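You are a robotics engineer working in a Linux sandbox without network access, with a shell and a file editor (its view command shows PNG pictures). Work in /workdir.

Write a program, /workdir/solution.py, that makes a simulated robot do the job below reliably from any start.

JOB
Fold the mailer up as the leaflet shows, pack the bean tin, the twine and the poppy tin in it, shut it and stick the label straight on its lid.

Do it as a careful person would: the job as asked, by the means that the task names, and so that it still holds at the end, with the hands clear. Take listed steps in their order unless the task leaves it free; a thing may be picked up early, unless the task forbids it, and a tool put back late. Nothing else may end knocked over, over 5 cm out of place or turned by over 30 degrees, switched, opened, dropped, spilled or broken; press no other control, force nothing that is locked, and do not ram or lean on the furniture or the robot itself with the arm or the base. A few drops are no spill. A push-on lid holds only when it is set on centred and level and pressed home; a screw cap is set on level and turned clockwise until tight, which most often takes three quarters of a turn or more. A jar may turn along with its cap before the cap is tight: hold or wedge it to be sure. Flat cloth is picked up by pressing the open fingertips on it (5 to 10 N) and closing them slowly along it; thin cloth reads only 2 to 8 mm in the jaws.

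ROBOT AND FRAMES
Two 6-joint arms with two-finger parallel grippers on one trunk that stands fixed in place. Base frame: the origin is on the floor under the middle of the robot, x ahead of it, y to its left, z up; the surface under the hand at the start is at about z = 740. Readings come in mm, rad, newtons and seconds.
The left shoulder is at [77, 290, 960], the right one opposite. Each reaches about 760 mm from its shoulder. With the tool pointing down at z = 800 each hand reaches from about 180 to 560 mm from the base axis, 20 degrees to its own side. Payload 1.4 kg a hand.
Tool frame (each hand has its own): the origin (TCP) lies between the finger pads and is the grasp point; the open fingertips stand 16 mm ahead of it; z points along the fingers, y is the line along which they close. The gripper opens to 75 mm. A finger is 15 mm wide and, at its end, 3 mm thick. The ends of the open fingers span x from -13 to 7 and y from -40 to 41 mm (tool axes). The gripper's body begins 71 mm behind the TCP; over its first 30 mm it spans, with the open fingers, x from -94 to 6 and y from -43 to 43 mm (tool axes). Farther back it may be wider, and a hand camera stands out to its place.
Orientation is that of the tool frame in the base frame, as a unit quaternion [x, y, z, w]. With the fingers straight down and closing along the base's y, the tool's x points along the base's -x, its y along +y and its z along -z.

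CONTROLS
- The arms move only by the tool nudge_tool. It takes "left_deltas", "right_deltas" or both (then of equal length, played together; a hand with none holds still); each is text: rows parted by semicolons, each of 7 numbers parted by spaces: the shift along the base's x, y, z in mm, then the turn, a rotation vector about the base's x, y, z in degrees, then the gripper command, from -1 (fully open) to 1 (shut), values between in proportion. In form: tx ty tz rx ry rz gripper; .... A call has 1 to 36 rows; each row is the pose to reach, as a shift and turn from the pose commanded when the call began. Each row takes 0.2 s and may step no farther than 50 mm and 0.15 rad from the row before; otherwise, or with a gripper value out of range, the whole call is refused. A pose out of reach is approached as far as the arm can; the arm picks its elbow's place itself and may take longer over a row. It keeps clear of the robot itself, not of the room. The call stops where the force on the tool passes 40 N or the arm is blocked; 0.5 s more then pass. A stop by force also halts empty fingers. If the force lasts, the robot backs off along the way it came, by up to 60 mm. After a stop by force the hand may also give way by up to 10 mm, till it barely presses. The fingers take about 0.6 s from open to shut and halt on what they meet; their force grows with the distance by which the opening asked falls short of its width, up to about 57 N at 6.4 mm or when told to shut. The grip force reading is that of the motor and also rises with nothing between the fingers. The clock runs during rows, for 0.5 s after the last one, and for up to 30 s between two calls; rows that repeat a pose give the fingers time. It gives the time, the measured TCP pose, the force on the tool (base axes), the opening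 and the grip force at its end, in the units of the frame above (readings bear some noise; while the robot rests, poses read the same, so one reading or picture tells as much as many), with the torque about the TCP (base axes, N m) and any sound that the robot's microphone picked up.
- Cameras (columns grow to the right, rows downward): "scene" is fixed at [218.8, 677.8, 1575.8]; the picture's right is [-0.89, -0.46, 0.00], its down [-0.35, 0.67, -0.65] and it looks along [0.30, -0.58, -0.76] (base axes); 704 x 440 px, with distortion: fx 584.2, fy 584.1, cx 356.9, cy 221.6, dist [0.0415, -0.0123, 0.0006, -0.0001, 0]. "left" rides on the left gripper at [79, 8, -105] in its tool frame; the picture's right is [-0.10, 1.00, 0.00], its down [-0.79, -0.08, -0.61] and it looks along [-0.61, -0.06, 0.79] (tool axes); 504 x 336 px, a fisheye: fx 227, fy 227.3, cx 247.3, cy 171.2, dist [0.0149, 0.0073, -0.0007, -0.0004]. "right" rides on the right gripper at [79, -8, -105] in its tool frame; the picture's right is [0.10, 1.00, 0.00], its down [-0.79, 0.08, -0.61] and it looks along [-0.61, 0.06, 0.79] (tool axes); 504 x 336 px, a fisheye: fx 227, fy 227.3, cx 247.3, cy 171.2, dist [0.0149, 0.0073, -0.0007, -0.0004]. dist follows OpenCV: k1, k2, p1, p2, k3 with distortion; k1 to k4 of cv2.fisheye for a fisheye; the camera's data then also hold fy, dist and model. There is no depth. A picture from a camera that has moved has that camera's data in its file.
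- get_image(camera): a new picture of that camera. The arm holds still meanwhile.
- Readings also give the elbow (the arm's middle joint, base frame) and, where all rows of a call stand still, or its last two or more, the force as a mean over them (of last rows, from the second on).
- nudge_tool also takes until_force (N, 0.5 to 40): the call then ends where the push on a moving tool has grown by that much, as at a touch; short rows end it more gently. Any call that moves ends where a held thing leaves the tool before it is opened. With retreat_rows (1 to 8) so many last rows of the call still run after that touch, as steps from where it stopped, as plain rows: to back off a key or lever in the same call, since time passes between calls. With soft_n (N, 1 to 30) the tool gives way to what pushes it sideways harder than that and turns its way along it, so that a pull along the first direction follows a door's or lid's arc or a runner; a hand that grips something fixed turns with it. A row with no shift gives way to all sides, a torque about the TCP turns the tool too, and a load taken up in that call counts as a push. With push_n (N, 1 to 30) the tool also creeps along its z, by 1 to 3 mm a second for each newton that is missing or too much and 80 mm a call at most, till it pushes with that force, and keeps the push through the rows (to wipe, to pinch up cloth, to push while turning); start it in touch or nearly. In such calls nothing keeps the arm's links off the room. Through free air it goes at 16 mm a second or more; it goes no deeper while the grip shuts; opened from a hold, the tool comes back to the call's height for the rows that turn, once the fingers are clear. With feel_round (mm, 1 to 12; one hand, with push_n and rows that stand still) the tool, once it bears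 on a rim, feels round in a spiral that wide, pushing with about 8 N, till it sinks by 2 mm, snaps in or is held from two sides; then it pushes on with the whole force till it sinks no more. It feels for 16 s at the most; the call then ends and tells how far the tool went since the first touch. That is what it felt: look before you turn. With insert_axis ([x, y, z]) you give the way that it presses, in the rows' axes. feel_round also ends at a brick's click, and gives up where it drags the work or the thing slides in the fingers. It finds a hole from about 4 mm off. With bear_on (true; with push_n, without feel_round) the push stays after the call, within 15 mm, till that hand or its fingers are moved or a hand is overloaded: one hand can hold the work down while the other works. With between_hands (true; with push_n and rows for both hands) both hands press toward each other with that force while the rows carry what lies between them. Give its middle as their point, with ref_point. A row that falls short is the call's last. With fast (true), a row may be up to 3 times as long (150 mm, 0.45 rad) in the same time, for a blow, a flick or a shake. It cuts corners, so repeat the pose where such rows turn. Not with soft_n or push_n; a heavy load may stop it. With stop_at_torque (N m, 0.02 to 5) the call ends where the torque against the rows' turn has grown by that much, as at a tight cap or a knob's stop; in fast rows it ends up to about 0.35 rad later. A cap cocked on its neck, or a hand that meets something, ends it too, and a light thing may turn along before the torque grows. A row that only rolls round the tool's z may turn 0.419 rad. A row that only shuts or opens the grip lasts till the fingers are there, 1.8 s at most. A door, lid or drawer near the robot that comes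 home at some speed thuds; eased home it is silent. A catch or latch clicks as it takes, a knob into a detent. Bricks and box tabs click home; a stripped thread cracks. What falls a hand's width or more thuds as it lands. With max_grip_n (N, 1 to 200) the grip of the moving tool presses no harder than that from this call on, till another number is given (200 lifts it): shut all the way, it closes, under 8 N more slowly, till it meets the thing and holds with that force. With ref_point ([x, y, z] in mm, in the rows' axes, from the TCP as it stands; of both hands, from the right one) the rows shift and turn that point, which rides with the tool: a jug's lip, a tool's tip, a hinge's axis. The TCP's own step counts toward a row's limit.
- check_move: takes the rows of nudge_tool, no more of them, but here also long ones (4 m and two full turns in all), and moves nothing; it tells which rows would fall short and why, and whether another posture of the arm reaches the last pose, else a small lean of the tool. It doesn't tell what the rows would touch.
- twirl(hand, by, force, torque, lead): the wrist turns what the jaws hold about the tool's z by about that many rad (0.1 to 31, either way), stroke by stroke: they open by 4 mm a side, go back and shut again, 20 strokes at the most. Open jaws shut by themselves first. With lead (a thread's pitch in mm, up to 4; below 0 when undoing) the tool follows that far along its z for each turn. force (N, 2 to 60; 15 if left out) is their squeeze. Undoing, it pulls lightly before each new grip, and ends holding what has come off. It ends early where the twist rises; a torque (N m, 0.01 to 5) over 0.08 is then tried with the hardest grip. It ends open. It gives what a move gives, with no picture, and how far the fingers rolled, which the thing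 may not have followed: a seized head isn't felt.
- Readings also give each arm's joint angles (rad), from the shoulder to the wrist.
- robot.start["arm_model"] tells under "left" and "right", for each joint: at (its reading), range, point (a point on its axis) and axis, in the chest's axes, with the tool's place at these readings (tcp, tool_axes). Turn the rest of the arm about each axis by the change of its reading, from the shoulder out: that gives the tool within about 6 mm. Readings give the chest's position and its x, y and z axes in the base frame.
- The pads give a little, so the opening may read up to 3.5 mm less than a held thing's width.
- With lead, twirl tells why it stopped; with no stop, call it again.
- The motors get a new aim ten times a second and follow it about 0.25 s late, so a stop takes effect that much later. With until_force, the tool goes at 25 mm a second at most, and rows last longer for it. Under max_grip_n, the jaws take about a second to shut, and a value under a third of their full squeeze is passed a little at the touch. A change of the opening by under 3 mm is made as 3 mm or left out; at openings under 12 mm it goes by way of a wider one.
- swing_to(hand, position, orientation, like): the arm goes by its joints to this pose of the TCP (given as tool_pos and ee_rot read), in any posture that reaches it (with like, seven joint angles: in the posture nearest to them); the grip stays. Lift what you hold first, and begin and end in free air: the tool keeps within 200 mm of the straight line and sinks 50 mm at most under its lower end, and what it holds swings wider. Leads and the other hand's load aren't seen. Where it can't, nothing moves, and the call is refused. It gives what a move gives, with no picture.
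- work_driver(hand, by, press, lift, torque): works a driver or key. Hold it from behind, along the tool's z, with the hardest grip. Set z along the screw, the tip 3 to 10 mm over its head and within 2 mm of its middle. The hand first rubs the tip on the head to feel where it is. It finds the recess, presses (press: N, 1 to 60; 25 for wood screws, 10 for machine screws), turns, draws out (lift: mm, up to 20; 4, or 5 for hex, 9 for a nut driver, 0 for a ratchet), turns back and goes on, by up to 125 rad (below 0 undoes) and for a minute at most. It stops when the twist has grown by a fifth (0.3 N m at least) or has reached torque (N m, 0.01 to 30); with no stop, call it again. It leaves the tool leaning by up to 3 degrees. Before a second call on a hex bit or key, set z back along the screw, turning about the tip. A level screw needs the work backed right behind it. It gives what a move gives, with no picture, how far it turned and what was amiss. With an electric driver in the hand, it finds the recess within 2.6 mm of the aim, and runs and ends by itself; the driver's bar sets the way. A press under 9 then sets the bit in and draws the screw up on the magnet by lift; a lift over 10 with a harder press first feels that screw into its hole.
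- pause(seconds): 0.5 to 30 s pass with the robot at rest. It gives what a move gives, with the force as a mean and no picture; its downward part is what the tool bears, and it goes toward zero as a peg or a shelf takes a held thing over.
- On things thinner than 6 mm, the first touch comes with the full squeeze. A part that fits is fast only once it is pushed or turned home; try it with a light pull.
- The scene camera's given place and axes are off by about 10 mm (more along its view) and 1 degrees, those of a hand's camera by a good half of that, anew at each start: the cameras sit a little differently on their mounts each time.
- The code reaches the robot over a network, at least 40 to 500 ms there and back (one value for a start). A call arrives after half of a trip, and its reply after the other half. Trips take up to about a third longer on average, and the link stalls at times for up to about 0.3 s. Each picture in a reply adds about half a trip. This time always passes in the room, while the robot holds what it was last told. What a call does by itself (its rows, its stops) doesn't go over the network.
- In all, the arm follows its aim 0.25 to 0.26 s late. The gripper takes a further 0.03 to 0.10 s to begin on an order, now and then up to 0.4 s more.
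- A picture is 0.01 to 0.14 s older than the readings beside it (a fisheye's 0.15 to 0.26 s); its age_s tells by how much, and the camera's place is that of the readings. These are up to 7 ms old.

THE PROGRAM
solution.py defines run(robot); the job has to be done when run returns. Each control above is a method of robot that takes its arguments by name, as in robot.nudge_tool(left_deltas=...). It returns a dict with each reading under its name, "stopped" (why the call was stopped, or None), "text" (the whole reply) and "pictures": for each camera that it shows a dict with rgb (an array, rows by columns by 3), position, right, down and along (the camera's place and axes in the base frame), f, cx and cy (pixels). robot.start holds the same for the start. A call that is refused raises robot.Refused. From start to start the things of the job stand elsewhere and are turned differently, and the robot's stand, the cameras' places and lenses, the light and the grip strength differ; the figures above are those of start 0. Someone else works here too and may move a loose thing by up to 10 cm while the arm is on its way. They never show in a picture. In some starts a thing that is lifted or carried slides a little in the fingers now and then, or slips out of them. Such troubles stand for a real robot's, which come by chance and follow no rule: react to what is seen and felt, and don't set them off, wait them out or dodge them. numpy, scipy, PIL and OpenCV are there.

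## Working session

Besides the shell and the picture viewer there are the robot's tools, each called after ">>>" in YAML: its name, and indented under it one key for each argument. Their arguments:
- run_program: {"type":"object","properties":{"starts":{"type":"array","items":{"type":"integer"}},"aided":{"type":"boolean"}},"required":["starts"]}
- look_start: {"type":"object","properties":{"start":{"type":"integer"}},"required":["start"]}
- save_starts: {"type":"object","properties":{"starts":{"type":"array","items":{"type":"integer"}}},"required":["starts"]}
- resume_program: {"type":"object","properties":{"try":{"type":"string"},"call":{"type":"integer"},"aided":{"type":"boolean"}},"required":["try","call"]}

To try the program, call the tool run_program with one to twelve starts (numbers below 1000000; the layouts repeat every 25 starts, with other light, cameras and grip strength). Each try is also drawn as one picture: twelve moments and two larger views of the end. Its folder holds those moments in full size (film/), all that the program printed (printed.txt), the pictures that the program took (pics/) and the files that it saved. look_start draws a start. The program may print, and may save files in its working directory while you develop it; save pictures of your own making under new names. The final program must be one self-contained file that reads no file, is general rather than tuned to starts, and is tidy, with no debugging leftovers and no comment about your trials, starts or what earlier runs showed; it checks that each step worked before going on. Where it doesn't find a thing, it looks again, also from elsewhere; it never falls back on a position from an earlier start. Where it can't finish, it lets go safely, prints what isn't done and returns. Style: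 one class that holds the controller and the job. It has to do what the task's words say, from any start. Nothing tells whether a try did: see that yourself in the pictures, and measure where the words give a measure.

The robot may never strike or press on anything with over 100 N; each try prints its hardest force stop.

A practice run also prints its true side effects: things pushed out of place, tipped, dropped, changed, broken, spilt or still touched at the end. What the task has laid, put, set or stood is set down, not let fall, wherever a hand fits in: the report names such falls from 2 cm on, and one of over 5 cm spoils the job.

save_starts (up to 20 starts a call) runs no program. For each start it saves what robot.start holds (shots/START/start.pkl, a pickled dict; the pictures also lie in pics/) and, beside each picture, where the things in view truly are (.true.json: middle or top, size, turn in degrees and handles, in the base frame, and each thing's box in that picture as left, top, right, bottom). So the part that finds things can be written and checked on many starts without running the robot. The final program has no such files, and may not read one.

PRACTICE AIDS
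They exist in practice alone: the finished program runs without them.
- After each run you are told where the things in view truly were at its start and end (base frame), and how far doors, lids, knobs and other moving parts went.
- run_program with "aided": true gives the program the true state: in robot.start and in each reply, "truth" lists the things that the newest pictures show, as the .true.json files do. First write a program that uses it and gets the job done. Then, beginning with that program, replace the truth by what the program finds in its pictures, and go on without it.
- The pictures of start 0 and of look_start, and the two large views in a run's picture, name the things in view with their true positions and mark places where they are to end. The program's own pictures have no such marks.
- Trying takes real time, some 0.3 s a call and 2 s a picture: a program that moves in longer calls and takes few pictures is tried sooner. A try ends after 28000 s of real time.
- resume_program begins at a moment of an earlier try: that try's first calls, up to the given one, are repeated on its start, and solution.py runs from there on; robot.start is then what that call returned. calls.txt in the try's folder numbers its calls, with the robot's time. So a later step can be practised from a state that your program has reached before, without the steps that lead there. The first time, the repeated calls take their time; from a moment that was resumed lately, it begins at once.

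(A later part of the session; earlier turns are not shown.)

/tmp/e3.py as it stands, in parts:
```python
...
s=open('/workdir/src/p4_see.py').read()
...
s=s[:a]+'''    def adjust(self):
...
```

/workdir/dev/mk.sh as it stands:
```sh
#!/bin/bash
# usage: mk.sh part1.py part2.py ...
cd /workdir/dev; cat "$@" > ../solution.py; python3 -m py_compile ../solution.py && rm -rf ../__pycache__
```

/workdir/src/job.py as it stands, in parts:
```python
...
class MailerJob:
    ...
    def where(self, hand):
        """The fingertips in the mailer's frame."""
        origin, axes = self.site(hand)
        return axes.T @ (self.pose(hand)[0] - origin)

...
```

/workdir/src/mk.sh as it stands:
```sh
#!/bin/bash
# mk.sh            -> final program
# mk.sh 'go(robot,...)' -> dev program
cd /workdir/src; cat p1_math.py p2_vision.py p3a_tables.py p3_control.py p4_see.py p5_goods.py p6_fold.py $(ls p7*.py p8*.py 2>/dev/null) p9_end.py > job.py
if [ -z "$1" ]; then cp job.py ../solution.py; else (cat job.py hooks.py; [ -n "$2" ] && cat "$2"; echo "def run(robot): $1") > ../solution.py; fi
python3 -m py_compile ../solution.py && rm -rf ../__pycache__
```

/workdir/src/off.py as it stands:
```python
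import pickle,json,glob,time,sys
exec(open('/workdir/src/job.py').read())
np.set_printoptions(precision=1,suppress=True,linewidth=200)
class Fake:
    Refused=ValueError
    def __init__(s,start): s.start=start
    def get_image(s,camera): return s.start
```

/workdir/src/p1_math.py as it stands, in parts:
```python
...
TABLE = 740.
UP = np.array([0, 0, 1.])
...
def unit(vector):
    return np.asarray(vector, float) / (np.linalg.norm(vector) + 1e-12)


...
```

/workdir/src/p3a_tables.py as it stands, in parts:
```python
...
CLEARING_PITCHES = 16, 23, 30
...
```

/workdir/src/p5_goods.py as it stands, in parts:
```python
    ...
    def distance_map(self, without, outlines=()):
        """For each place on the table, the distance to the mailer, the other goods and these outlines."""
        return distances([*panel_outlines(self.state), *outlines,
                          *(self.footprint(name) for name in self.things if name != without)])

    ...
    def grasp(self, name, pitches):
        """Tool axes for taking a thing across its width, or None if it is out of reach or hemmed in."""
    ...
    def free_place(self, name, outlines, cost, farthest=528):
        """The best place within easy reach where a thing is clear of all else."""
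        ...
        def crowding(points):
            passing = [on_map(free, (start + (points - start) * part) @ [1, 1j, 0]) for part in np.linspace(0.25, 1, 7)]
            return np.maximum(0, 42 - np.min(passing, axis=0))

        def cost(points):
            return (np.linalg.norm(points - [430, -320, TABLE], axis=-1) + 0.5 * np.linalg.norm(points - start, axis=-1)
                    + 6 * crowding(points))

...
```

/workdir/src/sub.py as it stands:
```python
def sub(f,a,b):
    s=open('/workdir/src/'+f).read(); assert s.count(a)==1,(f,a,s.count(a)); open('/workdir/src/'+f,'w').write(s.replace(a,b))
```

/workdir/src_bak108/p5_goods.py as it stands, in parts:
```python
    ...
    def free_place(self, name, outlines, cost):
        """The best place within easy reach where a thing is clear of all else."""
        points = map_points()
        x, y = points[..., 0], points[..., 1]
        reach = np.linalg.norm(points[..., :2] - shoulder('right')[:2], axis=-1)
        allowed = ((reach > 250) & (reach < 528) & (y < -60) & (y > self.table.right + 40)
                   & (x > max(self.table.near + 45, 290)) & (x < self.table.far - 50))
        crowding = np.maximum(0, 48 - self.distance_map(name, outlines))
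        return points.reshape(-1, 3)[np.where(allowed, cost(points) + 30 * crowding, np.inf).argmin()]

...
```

```bash
cd /workdir/src; cat p5_goods.py; cat x15.py
```

```text
    # ------------------------------------------------------------ finding the goods and the label

    def spot(self, view, name):
        """The best match for a thing in a picture, or None."""
        mask, sure = colour_of(view, name)
        if name == 'twine':
            card = np.zeros(mask.shape, np.uint8)
            lines = sight_lines(view, np.c_[columns, rows])
            card[rows, columns] = np.isfinite(depths(panel_frames(self.state), view.eye, lines)).any(0)
            mask &= cv2.dilate(card, np.ones((9, 9), np.uint8)) == 0
        fits = []
        for contour in blobs(mask, sure & mask):
            fit = fit_shape(view, contour, GOODS.get(name, LABEL))
            x, y, _ = fit.place
            sides = (150, 580) if name == 'label' else (self.table.right - 60, 330)
            if self.table.near - 30 < x < self.table.far + 70 * (y < -200) and sides[0] < y < sides[1]:
                fits.append(fit)
        return min(fits, key=lambda fit: fit.miss, default=None)

    def search(self, name, tolerance=14):
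        """Look for a thing with the scene camera, then from above its side of the table; False if it is not found."""
        hand = 'left' if name == 'label' else 'right'
        best = self.spot(self.see('scene'), name)
        for place in sorted(OVERLOOKS, key=lambda place: abs(place[0] - best.place[0]) if best else 0):
            if best is None or best.miss > 3.3:
                seen = self.spot(self.overlook(hand, *place), name)
                best = min(filter(None, (best, seen)), key=lambda fit: fit.miss, default=None)
        if best is None or best.miss > tolerance:
            return False
        self.things[name] = best
        return True

    def find(self, name):
        if not self.search(name):
            raise RuntimeError(f'the {name} is not found')

    def footprint(self, name, margin=0):
        thing, shape = self.things[name], GOODS.get(name, FEEDER)
        corners = cv2.convexHull(np.float32(shape[:, :2]))[:, 0]
        corners = corners * (1 + margin / np.abs(corners).max(0))
        return corners @ yawed(thing.yaw)[:2, :2].T + thing.place[:2]

    def distance_map(self, without, outlines=()):
        """For each place on the table, the distance to the mailer, the other goods and these outlines."""
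        return distances([*panel_outlines(self.state), *outlines,
                          *(self.footprint(name) for name in self.things if name != without)])

    # ------------------------------------------------------------ handling the goods

    def grasp(self, name, pitches):
        """Tool axes for taking a thing across its width, or None if it is out of reach or hemmed in."""
        thing = self.things[name]
        others = [np.float32(self.footprint(other)) for other in self.things if other != name]
        others += [np.float32(outline[:, :2])
                   for outline in panel_outlines(self.state) if outline[:, 2].max() > TABLE + 25]
        for pitch in pitches:
            choices = []
            for yaw in range(-105, 106, 15) if name == 'twine' else (thing.yaw - 180, thing.yaw, thing.yaw + 180):
                turn = yawed(yaw) @ leaning((pitch, 0, 0))
                tip = thing.place + 4 * UP
                margin = min(reach_margin('right', tip - turn[:, 2] * back, turn) for back in (0, 110))
                room = min((-cv2.pointPolygonTest(other, (tip + turn[:, 1] * k)[:2].tolist(), True)
                            for other in others for k in (-37, 37)), default=99)
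                corners = tip + (HAND_CORNERS - TIP) @ turn.T
                if margin > 0.04 and room > 5 and corners[:, 0].min() > TRUNK_FRONT + 10:
                    choices.append((min(margin, 0.4) + min(room, 30) / 100, yaw, turn))
            if choices:
                return max(choices)[2]
        return None

    def drag_pose(self, name):
        """Tool axes with which the shut fingertips reach the top of a thing."""
        return reaching('right', [self.things[name].place + 8 * UP], 90)[1]

    def hover(self, name, pitches):
        """Stand over a thing till the hand's camera confirms its place; gives the grasp, if there is one."""
        for _ in range(5):
            before, grasp = self.things[name], self.grasp(name, pitches)
            turn = self.drag_pose(name) if grasp is None else grasp
            self.travel('right', before.place + 25 * UP - 100 * turn[:, 2], turn, FULL_GAP)
            seen = self.spot(self.see('right'), name)
            if seen is None or seen.miss > 8:
                self.rise('right', 220)
                self.find(name)
                continue
            self.things[name] = seen
            turned = name != 'twine' and abs(wrapped(seen.yaw - before.yaw, 180)) >= 12
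            if np.linalg.norm(seen.place - before.place) < 12 and not turned:
                return self.grasp(name, pitches)
        raise RuntimeError(f'the {name} does not show clearly')

    def free_place(self, name, outlines, cost, farthest=528):
        """The best place within easy reach where a thing is clear of all else."""
        points = map_points()
        x, y = points[..., 0], points[..., 1]
        reach = np.linalg.norm(points[..., :2] - shoulder('right')[:2], axis=-1)
        allowed = ((reach > 250) & (reach < farthest) & (y < -60) & (y > self.table.right + 40)
                   & (x > max(self.table.near + 45, 290)) & (x < self.table.far - 50))
        crowding = np.maximum(0, 48 - self.distance_map(name, outlines))
        return points.reshape(-1, 3)[np.where(allowed, cost(points) + 30 * crowding, np.inf).argmin()]

    def way_nearer(self, name):
        """A free place where a thing can be taken however it is turned, and whether the straight way there is open."""
        def crowding(points):
            passing = [on_map(free, (start + (points - start) * part) @ [1, 1j, 0]) for part in np.linspace(0.25, 1, 7)]
            return np.maximum(0, 42 - np.min(passing, axis=0))

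        def cost(points):
            return (np.linalg.norm(points - [430, -320, TABLE], axis=-1) + 0.5 * np.linalg.norm(points - start, axis=-1)
                    + 6 * crowding(points))

        start, free = self.things[name].place, self.distance_map(name)
        goal = self.free_place(name, [], cost, 485)
        return goal, crowding(goal) < 7

    def draw_nearer(self, name):
        """Slide a thing to a free place nearer by with the fingertips on its top."""
        start, turn = self.things[name].place, self.drag_pose(name)
        goal, top = self.way_nearer(name)[0], GOODS[name][:, 2].max() * UP
        touch = level(heading(start - shoulder('right'))) * (-14 if name == 'twine' else 0) + top
        self.travel('right', start + touch + 25 * UP - 45 * turn[:, 2], turn, 0)
        self.glide('right', dict(tip=start + touch + 12 * UP), dict(tip=start + touch, pace=4))
        self.slide('right', goal + touch, turn, 9)
        self.rise('right', 90)
        self.things[name].place = goal

    def holding(self):
        return 40 < self.opening('right') < 60

    def pick(self, name, pitches):
        """Take a thing by its sides and lift it."""
        for _ in range(7):
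            turn = self.hover(name, pitches)
            if turn is None:
                self.draw_nearer(name)
                continue
            tip = self.things[name].place + 4 * UP
            self.glide('right', dict(tip=tip + 45 * UP, turn=turn, pace=20), dict(tip=tip + 22 * UP, pace=6), {})
            drift = (self.pose('right')[0] - self.arms['right'].goal[0]) * [0.6, 0.6, 0]
            self.glide('right', dict(tip=tip - drift, pace=4), dict(gap=0, rows=6), max_grip_n=22)
            if self.holding():
                self.glide('right', dict(tip=tip + 38 * UP))
            if self.holding():
                self.carried = name, turn
                return
            self.glide('right', dict(gap=FULL_GAP, rows=4), dict(tip=tip + 60 * UP), max_grip_n=200)
        raise RuntimeError(f'the {name} cannot be picked up')

    def set_aside(self, outlines=()):
        """Set the thing in the hand down at a free place; False if it is lost on the way and had to be found again."""
        (name, turn), self.carried = self.carried, None
        goal = self.free_place(name, outlines, lambda points: np.linalg.norm(points - [560, -380, TABLE], axis=-1))
        above = np.r_[goal[:2], self.arms['right'].goal[0][2]]
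        self.glide('right', dict(tip=above, turn=yawed(-heading(turn[:, 2])) @ turn, pace=20))
        if self.holding():
            self.glide('right', dict(tip=goal + 12 * UP, pace=6), dict(tip=goal + 2 * UP, pace=3),
                       dict(load=-2 * UP, rows=2))
            self.things[name] = Record(place=goal, yaw=0)
        lost = not self.holding()
        self.glide('right', dict(gap=68, rows=4), dict(load=NO_PUSH), dict(tip=goal + 60 * UP, pace=15), max_grip_n=200)
        if lost:
            self.rise('right', 220)
            self.find(name)
        return not lost

    def clear_away(self, outlines):
        """Set the goods that lie within these outlines, or awkwardly, down beside them.

        What has to be slid nearer goes first while its way is open; set down, the others would bar it.
        """
        def order(name):
            early = self.grasp(name, CLEARING_PITCHES) is None and self.way_nearer(name)[1]
            return not early, np.linalg.norm(self.things[name].place - shoulder('right'))

        zone, settled = drawn(outlines), []
        for _ in range(8):
            in_the_way = [name for name in GOODS if name not in settled
                          and ((drawn([self.footprint(name, 4)]) & zone).any() or self.grasp(name, [12]) is None)]
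            if not in_the_way:
                return
            name = min(in_the_way, key=order)
            self.pick(name, CLEARING_PITCHES)
            settled += [name] * self.set_aside(outlines)
        raise RuntimeError('the goods cannot be cleared away')

exec(open('/workdir/src/off.py').read())
import sys
rng=np.random.default_rng(0)
TB={0:(260,-392,774),1:(252,-490,770),2:(172,-392,686),3:(204,-384,678),4:(252,-400,766),5:(204,-400,714),6:(268,-400,778),7:(316,-448,826),8:(220,-396,738),9:(200,-488,718),10:(328,-392,838),11:(208,-364,722),12:(212,-500,718),13:(252,-500,758),14:(212,-452,722),15:(312,-484,794),16:(208,-452,718),17:(212,-348,722),18:(316,-350,826),19:(210,-400,720),20:(210,-450,720),21:(260,-400,770),22:(210,-450,720),23:(172,-500,682),24:(260,-450,770)}
class J(MailerJob):
    def calibrate(s,*a): pass
    def survey_table(s,*a): pass
    def spread_arms(s): pass
    def find(s,n): pass
    def park(s,h): pass
    def rise(s,*a): pass
    def look(s,*a): pass
    def fly(s,*a): pass
    def pick(s,name,p):
        s.cur=name
        for k in range(7):
            if s.grasp(name,p) is not None: return
            goal,ok=s.way_nearer(name); a=s.things[name].place; s.log.append('%s %s>%s%s'%(name[0],a[:2].round(),goal[:2],'' if ok else ' BARRED %.0f'%min(on_map(s.distance_map(name),np.array(np.linspace(a,goal,20)[4:]@[1,1j,0])))))
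            s.things[name].place=goal+unit(a-goal)*8
        raise RuntimeError('cannot pick '+name+str(s.log))
    def set_aside(s,outlines):
        goal=s.free_place(s.cur,outlines,lambda points: np.linalg.norm(points-[560,-380,TABLE],axis=-1)); s.things[s.cur]=Record(place=goal,yaw=0); s.moved+=1; return True
    def bring(s,x,y):
        room=distances([s.footprint(n) for n in s.things]); s.worst=99; s.n=0; s.minx=999; s.path=[s.state.copy()]
        while not s.near(x,y,(9,16,3.5)) and s.n<20:
            a,b,st=s.plan_drag(x,y); s.n+=1; yaw=np.radians(s.state[5]); o=complex(*s.state[:2]); sp=(complex(*a[:2])-o)*np.exp(-1j*yaw); sl=complex(*(b-a)[:2]); sl*=(1-5/abs(sl))*rng.uniform(.85,1.15)*np.exp(1j*rng.normal(0,.08))
            M,Y=dragged(o+50*np.exp(1j*yaw),yaw,np.array([sp]),np.array([sl])); Y=yaw+(Y-yaw)*rng.uniform(.75,1.25)
            s.worst=min(s.worst,on_map(room,M+(blank_rim()-50)*np.exp(1j*Y)).min()); s.minx=min(s.minx,M.real.min()-s.table.near)
            p=M[-1,0]-50*np.exp(1j*Y[-1,0]); s.state=flat_state(p.real,p.imag,np.degrees(Y[-1,0])); s.path.append(s.state.copy())
def load(k,yaw=None):
    T={}
    for f in glob.glob(f'/workdir/shots/{k}/pics/*.true.json'):
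        j=json.load(open(f)); T.update({t['name']:t for t in (j if isinstance(j,list) else j.get('things',j.get('truth')))})
    j=J(Fake(pickle.load(open(f'/workdir/shots/{k}/start.pkl','rb')))); j.table=Record(**dict(zip(('near','right','far'),TB[k]))); j.moved=0; j.log=[]
    j.state=flat_state(*T['mailer']['centre'][:2],wrapped(T['mailer']['yaw']+90))
    if yaw is not None:
        c=j.state[:3]+90*level(j.state[5]); j.state=flat_state(*(c-90*level(yaw))[:2],yaw)
    j.things={n:Record(place=np.r_[T[n]['centre'][:2],740.],yaw=T[n]['yaw']+(90 if n=='label' else 0)) for n in (*GOODS,'label')}
    return j
def case(k,yaw=None):
    j=load(k,yaw); s0=j.state[[0,1,5]].round(); t=time.time()
    try: j.prepare()
    except RuntimeError as e: print(k,s0,e,[j.things[n].place[:2] for n in GOODS]); return
    print(k,s0,'work',j.work_x,j.work_y,'lanes',[int(j.lane(r,j.hold_x,j.work_y)) for r in(EAR_ROOM,ROLL_ROOM)],j.lane(WING_ROOM,j.hold_x,-35),'moved',j.moved,'drags',j.n,'room %.0f edge %.0f'%(j.worst,j.minx),'goods',*[j.things[n].place[:2].round() for n in GOODS],'%.0fs'%(time.time()-t),*j.log)
    return j
if __name__=='__main__':
    for k in range(25): case(k)
```

```bash
cd /workdir/src; cat > /tmp/e1.py <<'EOF'
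import sys; sys.path.insert(0,'/workdir/src')
from sub import sub
f='p5_goods.py'
sub(f,'''    def grasp(self, name, pitches):
        """Tool axes for taking a thing across its width, or None if it is out of reach or hemmed in."""
        thing = self.things[name]
''','''    def grasp(self, name, pitches, shift=0):
        """Tool axes for taking a thing across its width, or None if it is out of reach or hemmed in."""
        thing = self.things[name]
''')
sub(f,"tip = thing.place + 4 * UP\n                margin","tip = thing.place + shift + 4 * UP\n                margin")
sub(f,'''    def free_place(self, name, outlines, cost, farthest=528):
        """The best place within easy reach where a thing is clear of all else."""
''','''    def free_places(self, name, outlines, cost):
        """Places within easy reach where a thing is clear of all else, the best first and 20 mm apart."""
''')
sub(f,"(reach < farthest)","(reach < 528)")
sub(f,'''        return points.reshape(-1, 3)[np.where(allowed, cost(points) + 30 * crowding, np.inf).argmin()]
''','''        costs = np.where(allowed, cost(points) + 30 * crowding, np.inf)
        while np.isfinite(costs).any():
            best = points.reshape(-1, 3)[costs.argmin()]
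            costs[np.linalg.norm(points - best, axis=-1) < 20] = np.inf
            yield best
''')
sub(f,'''        """A free place where a thing can be taken however it is turned, and whether the straight way there is open."""
''','''        """A free place where a thing can be taken, even if it stops short, and whether the way there is open."""
''')
sub(f,'''        start, free = self.things[name].place, self.distance_map(name)
        goal = self.free_place(name, [], cost, 485)
        return goal, crowding(goal) < 7
''','''        def handy(goal):
            return all(self.grasp(name, CLEARING_PITCHES, goal - start - short * unit(goal - start)) is not None
                       for short in (20, 0))

        start, free = self.things[name].place, self.distance_map(name)
        goals = list(self.free_places(name, [], cost))[:30]
        goal = next(filter(handy, goals), goals[0])
        return goal, handy(goal) and crowding(goal) < 7
''')
sub(f,'''        goal = self.free_place(name, outlines, lambda points: np.linalg.norm(points - [560, -380, TABLE], axis=-1))
''','''        goal = next(self.free_places(name, outlines, lambda points: np.linalg.norm(points - ASIDE, axis=-1)))
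''')
sub('x15.py',"s.free_place(s.cur,outlines,lambda points: np.linalg.norm(points-[560,-380,TABLE],axis=-1))","next(s.free_places(s.cur,outlines,lambda points: np.linalg.norm(points-ASIDE,axis=-1)))")
EOF
python3 /tmp/e1.py; grep -n "free_place" p*.py; grep -n "def unit" -A3 p1_math.py; grep -n "def map_points" -A8 p*.py; cat p3a_tables.py; cat off.py
```

```text
p5_goods.py:93:    def free_places(self, name, outlines, cost):
p5_goods.py:122:        goals = list(self.free_places(name, [], cost))[:30]
p5_goods.py:162:        goal = next(self.free_places(name, outlines, lambda points: np.linalg.norm(points - ASIDE, axis=-1)))
26:def unit(vector):
27-    return np.asarray(vector, float) / (np.linalg.norm(vector) + 1e-12)
28-
29-
p2_vision.py:80:def map_points():
p2_vision.py-81-    cells = np.stack(np.indices(MAP_SIZE), -1) * MAP_CELL + MAP_CORNER
p2_vision.py-82-    return np.dstack([cells, np.full(MAP_SIZE, TABLE)])
p2_vision.py-83-
p2_vision.py-84-
p2_vision.py-85-def drawn(outlines):
p2_vision.py-86-    """A map of the table with these outlines filled in."""
p2_vision.py-87-    image = np.zeros(MAP_SIZE, np.uint8)
p2_vision.py-88-    for outline in outlines:
# ---------------------------------------------------------------- paths of the fingertips

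# What the right hand passes low over, beside the blank.
HAND_ROOM = [(-140, 0), (-140, -185), (-65, -185), (-65, -292), (65, -292), (65, -200), (420, -175), (420, 0)]
# What the left hand sweeps below the top of the label feeder, in each part of the work.
FLAT_ROOM = [(-140, 0), (-140, 285), (70, 285), (70, 220), (330, 220), (330, 0)]
EAR_ROOM, ROLL_ROOM, WING_ROOM = oblong(-130, 200, 0, 315), oblong(-130, 90, 0, 360), oblong(-10, 90, 0, 260)
# Gripping a flat panel between its edge and its face: (the hand's tilt, where the load bears, gap).
PRISE_STEPS = (-3.3, 0, 75), (-2.6, 10, 70), (-2.1, 15, 65), (-1.6, 20, 61), (-1, 20, 57), (-0.3, 20, 53)
# Back wall: (angle, distance behind the card, lean), then (angle, radius, distance, lean, push, drag to the crease).
BACK_SWEEP = ((20, 27, (30, 65, 0)), (40, 25, (25, 68, 10)), (60, 20, (15, 68, 15)), (80, 16, (10, 62, 10)),
              (100, 13, (8, 50, 0)), (120, 7, (0, 35, 0)))
BACK_PRESS = ((130, 170, 7, (-5, 25, 0), 1, 1), (135, 120, 6, (-6, 22, 0), 1.4, 1.4),
              (136, 80, 6, (-6, 22, 0), 2.2, 2.2),
              (138, 58, 5, (-6, 22, 0), 3, 2), (152, 58, 4, (-3, 18, 0), 5), (165, 58, 3, (0, 12, 0), 7),
              (172, 58, 2, (0, 12, 0), 11))
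BACK_RELEASE = ((165, 58, 3, (0, 12, 0), 2), (138, 70, 8, (-6, 22, 0), 0), (120, 130, 10, (-8, 35, 0), 0),
                (100, 200, 16, (5, 50, 0), 0), (80, 230, 25, (10, 55, 0), 0))
# Ears: (angle, distance behind the card, lean).
EAR_SWEEP = {'front': ((0, 6, (20, 15, -90)), (30, 9, (20, 30, -90)), (60, 11, (12, 40, -85)), (90, 10, (8, 42, -80)),
                       (120, 9, (6, 42, -80)), (145, 8, (5, 38, -80)), (160, 8, (5, 30, -80))),
             'back': ((0, 10, (0, 45, 10)), (30, 8, (0, 47, 25)), (60, 7, (10, 45, 35)), (90, 6, (20, 45, 40)),
                      (120, 4, (25, 48, 40)), (145, 5, (30, 45, 40)), (167, 5, (35, 42, 40)))}
# Side walls: (outer, top and inner crease, radius on the inner wall, lean, gap, push, drag).
ROLL_X = -12
ROLL_PATH = ((65, 5, 28, 15, 55, 30, 0.5, 0), (88, 8, 30, 15, 55, 60, 1, 0), (90, 20, 32, 15, 55, 70, 4),
             (90, 40, 34, 15, 55, 70, 5), (90, 60, 36, 17, 55, 70, 5), (90, 78, 40, 23, 48, 65, 4),
             (90, 84, 55, 31, 32, 48, 3), (90, 88, 70, 39, 14, 33, 2), (90, 88, 82, 45, 5, 26, 1))
RIDGE_LEAN = 15, 20, -50
# A strip that is bent already: (outer crease, radius on the outer wall, lean, gap, push).
STRADDLE_PATH = ((60, 55, 52, 75, 1), (75, 52, 45, 75, 1.5), (90, 48, 35, 75, 2), (90, 42, 20, 60, 2),
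                 (90, 36, 10, 45, 1.5),
                 (90, 32, 5, 26, 1))
ROLLED = {'outer': 89.7, 'top': 82, 'inner': 98, 'front_ear': 89.6, 'back_ear': 89.6}

CLEARING_PITCHES = 16, 23, 30
# Goods: the hand's pitch and heading, the gap that frees the thing, and the way down into the mailer (place, tilt).
# The twine shoves the bean tin against the back wall, which leaves room for the tuck flap.
PACKING = {'bean tin': (16, -90, 55, ((12, 32, 57, 20), (23, 32, 26, 20), (27, 32, 14, 20))),
           'twine': (15, 0, 64, ((-18, 28, 55, 0), (-31, 28, 30, 0), (-30, 28, 9, 0), (-18, 28, 10, 5), (-6, 28, 10, 7),
                                 (-6, 28, 10, 7), (-13, 28, 4, 2))),
           'poppy tin': (20, 0, 57, ((-13, -42, 55, 0), (-10, -42, 15, 0), (-9, -42, 3, 0)))}
# Wings: (angle, radius, gap, push, distance behind the card).
WING_SWEEP = ((0, 50, 75, 1.5, 6), (25, 50, 75, 1.5, 6), (50, 50, 75, 1.5, 5), (75, 50, 75, 1.5, 3),
              (100, 48, 75, 1.5, 3), (120, 46, 70, 1.5, 3), (140, 44, 50, 1, 2))
# Lid between the fingers: (lid, tuck flap, radius on the flap, gap, tool pitch, push on the flap, push on the lid).
LID_SWING = ((36, 112, 43, 44, 20, 2, 1.6), (45, 113, 42, 44, 25, 2.2, 2), (53, 114, 42, 44, 29, 2.3, 2.2),
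             (60, 114, 41, 44, 33, 2.3, 2.2), (66, 112, 39, 44, 36, 2.2, 2.2))
LID_DRAG = 14       # how far an upright lid draws the mailer along
# Lid under the back finger: (lid, radius, gap, tool pitch, push).
LID_PRESS = ((73, 80, 44, 22, 4), (77, 80, 60, 12, 4.5), (82, 81, 75, 6, 4.5), (88, 83, 75, 3, 4.5),
             (90, 85, 75, 3, 7), (90, 85, 75, 3, 12))
# Label: the corner's way ahead, toward the label's middle and up. A shallower pull would drag the feeder along.
PEEL = ((3, 1, 10), (3, 4, 20), (6, 9, 32), (12, 15, 45), (20, 22, 60), (22, 30, 80), (22, 40, 110))
CORNER = np.array([14 - LABEL_LENGTH / 2, LABEL_WIDTH / 2 - 11, 0])
LID_HEIGHT = 75


def label_arc(angle, corner):
    """The held corner of a label that slopes at this angle, with its far edge in place on the lid."""
    return np.array([46 - 77 * np.cos(np.radians(angle)), CORNER[1] * corner,
                     LID_HEIGHT + 2 + 77 * np.sin(np.radians(angle))])


import pickle,json,glob,time,sys
exec(open('/workdir/src/job.py').read())
np.set_printoptions(precision=1,suppress=True,linewidth=200)
class Fake:
    Refused=ValueError
    def __init__(s,start): s.start=start
    def get_image(s,camera): return s.start
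```

```bash
cd /workdir/src; python3 - <<'EOF'
from sub import sub
sub('p3a_tables.py',"CLEARING_PITCHES = 16, 23, 30\n","# Clearing the goods away: the hand's pitches to try, and where they are best set down.\nCLEARING_PITCHES, ASIDE = (16, 23, 30), np.array([560, -380, TABLE])\n")
EOF
cat p9_end.py; ./mk.sh; time python3 x15.py; cp /workdir/solution.py /tmp/cand.py
```

```text
    # ------------------------------------------------------------ the job

    def stages(self):
        return [('making room', self.prepare), ('breaking the creases', self.break_creases),
                ('the front wall', self.raise_front_wall), ('the back wall', self.raise_back_wall),
                ('the ears', self.fold_ears), ('the right wall', self.roll_right_wall),
                ('the left wall', self.roll_left_wall),
                ('packing', self.pack), ('the wings', self.fold_wings), ('shutting the lid', self.shut),
                ('laying the label', self.stick_label), ('pressing the label on', self.press_label)]

    def withdraw(self):
        """Set down what is carried, open both hands and take them up."""
        self.holder = None
        for hand in HANDS:
            try:
                if hand == 'right' and self.carried and self.holding():
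                    self.rise(hand, 130)
                    self.set_aside()
                self.glide(hand, dict(load=NO_PUSH, rows=2), dict(gap=max(self.opening(hand), 40), rows=4),
                           max_grip_n=200)
                self.rise(hand, 200)
            except (RuntimeError, self.robot.Refused) as trouble:
                print(f'The {hand} hand could not withdraw: {trouble}')
        self.carried = None

    def take_stock(self):
        """After a setback, see how the mailer stands now."""
        self.fly('left', *HIGH_VIEW)
        self.look('right', HIGH_VIEW, {'front': (0, 100), 'back': (0, 100)})

    def carry_out(self, name, stage):
        """Run a stage, and after a setback once more; False if it stays undone."""
        for attempt in range(2):
            try:
                if attempt and stage != self.prepare:
                    self.take_stock()
                stage()
                return True
            except (RuntimeError, ValueError, self.robot.Refused) as trouble:
                print(f'Setback in {name}: {trouble}.')
                self.withdraw()
        return False

    def work(self):
        stages = self.stages()
        while stages and self.carry_out(*stages[0]):
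            del stages[0]
        if stages:
            print(f'Not done: {", ".join(name for name, _ in stages)}.')


def run(robot):
    MailerJob(robot).work()
0 [453.  92.  28.] work 372 0 lanes [0, 0] -35 moved 3 drags 3 room 34 edge 147 goods [ 560. -276.] [ 476. -348.] [ 560. -348.] 1s
1 [372. -52.   0.] work 364 -56 lanes [-84, -128] -35 moved 1 drags 0 room 99 edge 999 goods [ 578. -306.] [ 576. -396.] [ 491. -406.] 2s t [ 727. -370.]>[ 576. -396.]
2 [334. -46.  19.] work 358 -16 lanes [-16, -60] -35 moved 2 drags 3 room 53 edge 219 goods [ 584. -264.] [ 448. -348.] [ 524. -330.] 2s b [ 267. -289.]>[ 360. -348.]
3 [322.  20. -37.] work 350 -40 lanes [-40, -56] -35 moved 2 drags 3 room 28 edge 165 goods [ 504. -276.] [ 500. -340.] [ 564. -319.] 1s
4 [422.  27.  25.] work 364 -4 lanes [-4, -48] -35 moved 2 drags 2 room 60 edge 136 goods [ 358. -352.] [ 476. -356.] [ 560. -356.] 1s
5 [338.  90.  18.] work 375 -48 lanes [-48, -48] -35 moved 2 drags 2 room 46 edge 185 goods [ 576. -288.] [ 505. -284.] [ 560. -356.] 2s p [ 306. -339.]>[ 412. -352.]
6 [394. -23.  18.] work 380 -56 lanes [-88, -56] -35 moved 3 drags 2 room 42 edge 131 goods [ 500. -356.] [ 560. -292.] [ 572. -356.] 2s p [ 727. -262.]>[ 564. -292.]
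7 [421. -37.   1.] work 392 -16 lanes [-16, -60] -35 moved 1 drags 1 room 52 edge 124 goods [ 421. -383.] [ 560. -380.] [ 572. -266.] 0s
8 [355.  63.   4.] work 375 -20 lanes [-20, -64] -35 moved 3 drags 2 room 9 edge 192 goods [ 560. -352.] [ 560. -280.] [ 480. -352.] 0s
9 [331. -93.  14.] work 375 -56 lanes [-88, -132] -35 moved 1 drags 1 room 41 edge 191 goods [ 367. -428.] [ 591. -384.] [ 516. -380.] 0s
10 [423.  41.  -1.] work 392 0 lanes [0, 0] -35 moved 3 drags 1 room 72 edge 117 goods [ 560. -348.] [ 476. -348.] [ 560. -276.] 0s
11 [330. 120.  -1.] work 375 0 lanes [0, 0] -35 moved 3 drags 2 room 66 edge 177 goods [ 560. -320.] [ 488. -320.] [ 560. -248.] 1s
12 [ 410. -110.    2.] work 375 -56 lanes [-88, -132] -35 moved 0 drags 1 room 37 edge 214 goods [ 542. -328.] [ 484. -429.] [ 294. -391.] 0s
13 [403. -38.  18.] work 364 -56 lanes [-76, -56] -35 moved 3 drags 1 room 30 edge 155 goods [ 560. -380.] [ 560. -452.] [ 560. -308.] 2s b [ 620. -352.]>[ 440. -340.]
14 [374. -34.   4.] work 375 -64 lanes [-160, -204] -103 moved 2 drags 1 room 40 edge 210 goods [ 539. -339.] [ 508. -408.] [ 576. -408.] 0s
15 [ 479.   32. -123.] work 392 -56 lanes [-120, -56] -35 moved 2 drags 6 room 4 edge 98 goods [ 388. -432.] [ 560. -408.] [ 473. -449.] 2s t [ 748. -407.]>[ 432. -368.]
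16 [352.  28. -11.] work 375 -56 lanes [-56, -92] -35 moved 2 drags 1 room 30 edge 198 goods [ 572. -304.] [ 580. -380.] [ 504. -345.] 0s
17 [326.  69.  -8.] work 375 0 lanes [0, 0] -35 moved 3 drags 1 room 48 edge 175 goods [ 560. -304.] [ 500. -252.] [ 576. -236.] 1s b [ 310. -238.]>[ 424. -304.]
18 [436.  89. -21.] work 392 -12 lanes [-12, -12] -35 moved 3 drags 3 room 12 edge 116 goods [ 508. -248.] [ 584. -244.] [ 560. -308.] 1s p [ 711. -218.]>[ 452. -308.]
19 [404.  58.   6.] work 375 -56 lanes [-96, -104] -35 moved 3 drags 2 room 29 edge 213 goods [ 560. -356.] [ 560. -292.] [ 500. -304.] 0s
20 [374. -46.  -1.] work 375 -56 lanes [-84, -128] -35 moved 3 drags 0 room 99 edge 999 goods [ 548. -308.] [ 476. -396.] [ 560. -380.] 0s
21 [427.  61.  12.] work 372 -56 lanes [-60, -56] -35 moved 3 drags 2 room 24 edge 159 goods [ 572. -292.] [ 504. -296.] [ 560. -356.] 1s p [ 624. -130.]>[ 492. -276.]
22 [341. -20.  20.] work 375 -12 lanes [-12, -56] -35 moved 1 drags 2 room 66 edge 192 goods [ 307. -384.] [ 419. -354.] [ 560. -380.] 2s p [ 276. -262.]>[ 344. -308.]
23 [348. -20. -16.] work 354 -56 lanes [-148, -184] -83 moved 2 drags 2 room -14 edge 228 goods [ 560. -380.] [ 508. -438.] [ 560. -308.] 0s
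24 [433. -22.  32.] work 372 -48 lanes [-48, -88] -35 moved 2 drags 2 room 58 edge 139 goods [ 576. -396.] [ 518. -348.] [ 588. -312.] 0s
real	0m25.162s
user	0m19.040s
sys	0m3.733s
```

```bash
cd /workdir; awk 'length>120{print FILENAME": "FNR": "length}' solution.py; sed -n 85,135p src/p5_goods.py; cat src/p8_label.py
```

```text
                self.find(name)
                continue
            self.things[name] = seen
            turned = name != 'twine' and abs(wrapped(seen.yaw - before.yaw, 180)) >= 12
            if np.linalg.norm(seen.place - before.place) < 12 and not turned:
                return self.grasp(name, pitches)
        raise RuntimeError(f'the {name} does not show clearly')

    def free_places(self, name, outlines, cost):
        """Places within easy reach where a thing is clear of all else, the best first and 20 mm apart."""
        points = map_points()
        x, y = points[..., 0], points[..., 1]
        reach = np.linalg.norm(points[..., :2] - shoulder('right')[:2], axis=-1)
        allowed = ((reach > 250) & (reach < 528) & (y < -60) & (y > self.table.right + 40)
                   & (x > max(self.table.near + 45, 290)) & (x < self.table.far - 50))
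        crowding = np.maximum(0, 48 - self.distance_map(name, outlines))
        costs = np.where(allowed, cost(points) + 30 * crowding, np.inf)
        while np.isfinite(costs).any():
            best = points.reshape(-1, 3)[costs.argmin()]
            costs[np.linalg.norm(points - best, axis=-1) < 20] = np.inf
            yield best

    def way_nearer(self, name):
        """A free place where a thing can be taken, even if it stops short, and whether the way there is open."""
        def crowding(points):
            passing = [on_map(free, (start + (points - start) * part) @ [1, 1j, 0]) for part in np.linspace(0.25, 1, 7)]
            return np.maximum(0, 42 - np.min(passing, axis=0))

        def cost(points):
            return (np.linalg.norm(points - [430, -320, TABLE], axis=-1) + 0.5 * np.linalg.norm(points - start, axis=-1)
                    + 6 * crowding(points))

        def handy(goal):
            return all(self.grasp(name, CLEARING_PITCHES, goal - start - short * unit(goal - start)) is not None
                       for short in (20, 0))

        start, free = self.things[name].place, self.distance_map(name)
        goals = list(self.free_places(name, [], cost))[:30]
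        goal = next(filter(handy, goals), goals[0])
        return goal, handy(goal) and crowding(goal) < 7

    def draw_nearer(self, name):
        """Slide a thing to a free place nearer by with the fingertips on its top."""
        start, turn = self.things[name].place, self.drag_pose(name)
        goal, top = self.way_nearer(name)[0], GOODS[name][:, 2].max() * UP
        touch = level(heading(start - shoulder('right'))) * (-14 if name == 'twine' else 0) + top
        self.travel('right', start + touch + 25 * UP - 45 * turn[:, 2], turn, 0)
        self.glide('right', dict(tip=start + touch + 12 * UP), dict(tip=start + touch, pace=4))
        self.slide('right', goal + touch, turn, 9)
        self.rise('right', 90)
        self.things[name].place = goal
    # ------------------------------------------------------------ the label

    def label_grip(self, corner, roll, pitch):
        """Fingertips and tool axes for pinching the left (1) or right (-1) corner of the label's free edge."""
        label = self.things['label']
        frame = yawed(label.yaw)
        tip = label.place + frame @ (CORNER * [1, corner, 1]) + (FEEDER_HEIGHT + 1) * UP
        return tip, frame @ pitched(pitch) @ leaning((0, 0, roll))

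    def plan_label_grip(self):
        """The corner, roll and pitch that the left arm has most room for."""
        def merit(choice):
            (corner, roll, pitch), frame = choice, yawed(self.things['label'].yaw)
            tip, turn = self.label_grip(*choice)
            places = [tip + frame @ offset - turn @ TIP
                      for offset in ((-26, 0, 50), (-24, 0, 3), (0, 0, 0), (22, -40 * corner, 110))]
            room = min(inverse('left', place, turn)[1] - (clear_of_trunk(place, turn)[0] - place)[0] / 50
                       for place in places)
            return min(room, 0.15) - (62 - pitch) / 200 + 0.01 * corner - roll / 3000

        return max(((corner, roll, pitch) for corner in (1, -1) for roll in (-90, 90)
                    for pitch in (62, 54, 46, 38, 30)), key=merit)

    def turn_mailer(self, corner, roll):
        """Push the shut mailer round, clockwise, till the left wrist can lay the label square on it."""
        def within_range():
            point = self.waypoint('left', label_arc(3, corner), pitched(62) @ leaning((0, 0, roll)))
            return reach_margin('left', point['tip'], point['turn']) > 0.1

        def push(attempt):
            start, share = np.array([-WALL_X - 6, 76, 22]), 0.4 if attempt else 1
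            end = start + 125 * share * level(14)
            self.fly('left', start + [-25, 0, 120], (20, 8, -70), 0)
            self.move('left', step(start + [-25, 0, 40], pace=20), step(start - [11, 0, 0]),
                      step(start, push=(2, 0, 0), pace=4),
                      step(end, pace=6), wait(3), step(end + [-28, 12, 8], push=NO_PUSH),
                      step(end + [-50, 22, 120], pace=20))
            self.state[:2] += 88 * share * level(self.angle('yaw') - 5)[:2]
            self.expect({'yaw': self.angle('yaw') - 28 * share})
            self.park('left')
            self.look('right')

        self.until('the shut mailer cannot be turned', within_range, push)

    def approach_label(self):
        """Stand over the label till the hand's camera confirms its place; gives the grip."""
        for _ in range(4):
            before, grip = self.things['label'], self.plan_label_grip()
            self.turn_mailer(*grip[:2])
            tip, turn = self.label_grip(*grip)
            self.travel('left', tip + yawed(before.yaw) @ [-10, 0, 110], turn, 30)
            seen = self.spot(self.see('left'), 'label')
            if seen and np.linalg.norm(seen.place - before.place) < 12 and abs(seen.yaw - before.yaw) < 6:
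                return grip
            self.spread_arms()
            self.find('label')
            if np.linalg.norm(self.things['label'].place - before.place) < 5:
                self.travel('left', tip + yawed(before.yaw) @ [-10, 0, 110], turn, 30)
                return grip
        raise RuntimeError('the label does not show clearly')

    def peel_label(self, corner, roll, pitch):
        """Pinch a corner and peel it up and inward."""
        hand, frame = 'left', yawed(self.things['label'].yaw)
        tip = self.label_grip(corner, roll, pitch)[0]
        self.glide(hand, dict(tip=tip + frame @ [-26, 0, 50], pace=15), dict(tip=tip + frame @ [-24, 0, 3], pace=8),
                   dict(rows=2))
        tip = tip - 0.5 * (self.pose(hand)[0] - self.arms[hand].goal[0])
        self.glide(hand, dict(tip=tip, pace=4), dict(rows=2), dict(gap=0, rows=6), max_grip_n=30)
        tip = self.pose(hand)[0]
        self.glide(hand, *dwelling(3, (dict(tip=tip + frame @ [ahead, -inward * corner, up], pace=5)
                                       for ahead, inward, up in PEEL)))

    def label_on_lid(self):
        """Place and yaw of the label in the mailer's frame, judged by its far edge; None if there is no label."""
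        self.look('right', LABEL_VIEW)
        view, (origin, axes) = self.see('right'), self.site('left')
        rows, columns = np.nonzero(colour_of(view, 'label')[0])
        x, y = axes[:2, :2].T @ (onto_level(view, sight_lines(view, np.c_[columns, rows]), TABLE + LID_HEIGHT + 5)
                                 - origin[:2]).T
        far = (x > 12) & (x < WALL_X + 2) & (np.abs(y) < 88)
        if far.sum() < 200:
            return None
        x, y = x[far], y[far]
        middle = np.percentile(y, [1, 99]).mean()
        places = np.linspace(-40, 40, 11)
        edge = np.array([x[np.abs(y - middle - place) < 4].max(initial=0) for place in places])
        slope, distance = theilslopes(edge, places)[:2]
        return Record(place=np.array([distance - LABEL_LENGTH / 2, middle + 30 * slope, 0]),
                      yaw=-np.degrees(np.arctan(slope)))

    def lay_label(self, corner, roll):
        """Touch the far edge down, square the label by sight and lower it; False if the fingers prove empty.

        The glue holds on to the lower finger, so the other hand pins the label while the fingers draw out.
        """
        def held(angle, back=0, **more):
            return step(shift + turn @ (label_arc(angle, corner) - [back, 0, 0]),
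                        turn @ pitched(62) @ leaning((0, 0, roll)),
                        pace=4, **more)

        shift, turn, lower = np.zeros(3), np.eye(3), 7 * np.sign(roll)
        self.move('left', step(held(45)['at'] + 30 * UP, held(45)['lean'], pace=35), wait(1))
        self.look('right')
        self.move('left', *dwelling(3, (held(angle) for angle in (45, 38, 30, 22, 15))))
        for _ in range(3):
            seen = self.label_on_lid()
            if seen is None:
                self.rise('left', 200)
                return False
            if abs(seen.yaw) < 1.5 and np.linalg.norm(seen.place) < 6:
                break
            back = yawed(-np.clip(seen.yaw, -12, 12))
            shift, turn = back @ (shift - seen.place), back @ turn
            self.move('left', held(15, rows=4), wait(3))
        self.move('left', held(8), wait(3), held(3), wait(3))
        self.fly('right', (28, -6, 135), (-10, 30, -90), 0)
        self.move('right', step((28, -6, 88)), step((28, -6, 76), pace=4))
        self.bear_down('right', 10)
        self.move('left', held(3, gap=14, finger=lower, rows=4), max_grip_n=200)
        self.move('left', *dwelling(3, (held(3, back, finger=lower) for back in (6, 12, 20, 30, 42))),
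                  step(held(3, 42)['at'] + [0, 15, 60]))
        self.move('right', step(push=NO_PUSH, rows=2), step((28, -6, 100)))
        return True

    def tap(self, places, force):
        self.move('right', *(one for x, y in places for one in (
            step((x, y, 88), (5, 15, -30), pace=15), step((x, y, 74)), step(push=(0, 0, -force), rows=2),
            step((x - 3, y, 88), push=NO_PUSH, rows=2))))

    def press_label(self):
        """Press the label on all over and the lid home once more, and check both."""
        def shut_by_touch(force):
            self.move('right', step((-42, 0, 95)), step((-42, 0, 74), pace=6))
            self.bear_down('right', force)
            height = self.where('right')[2]
            self.move('right', step((-45, 0, 95), push=NO_PUSH, rows=3))
            return height < LID_HEIGHT + 6

        self.park('left')
        self.look('right')
        self.fly('right', (30, 44, 125), (5, 15, -30), 0)
        for x in (30, 0, -30):
            self.tap([(x, y) for y in (44, 22, 0, -22, -44)], 5)
        home = any(shut_by_touch(force) for force in (12, 18, 24))
        self.rise('right', 160)
        seen = self.label_on_lid()
        self.look('right', HIGH_VIEW, {'lid': (50, 92)})
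        if not home or self.angle('lid') < 76:
            raise RuntimeError('the lid is not quite shut')
        if seen is None or abs(seen.yaw) > 5:
            raise RuntimeError('the label is not straight on the lid')

    def stick_label(self):
        def fetch():
            self.spread_arms()
            self.find('label')
            self.park('left')
            self.look('right')
            corner, roll, pitch = self.approach_label()
            self.peel_label(corner, roll, pitch)
            return self.lay_label(corner, roll)

        if not any(fetch() for _ in range(3)):
            raise RuntimeError('the label does not come off its backing')
```

```bash
cd /workdir; cp solution.py final_v2.py
```

```text
(no output)
```

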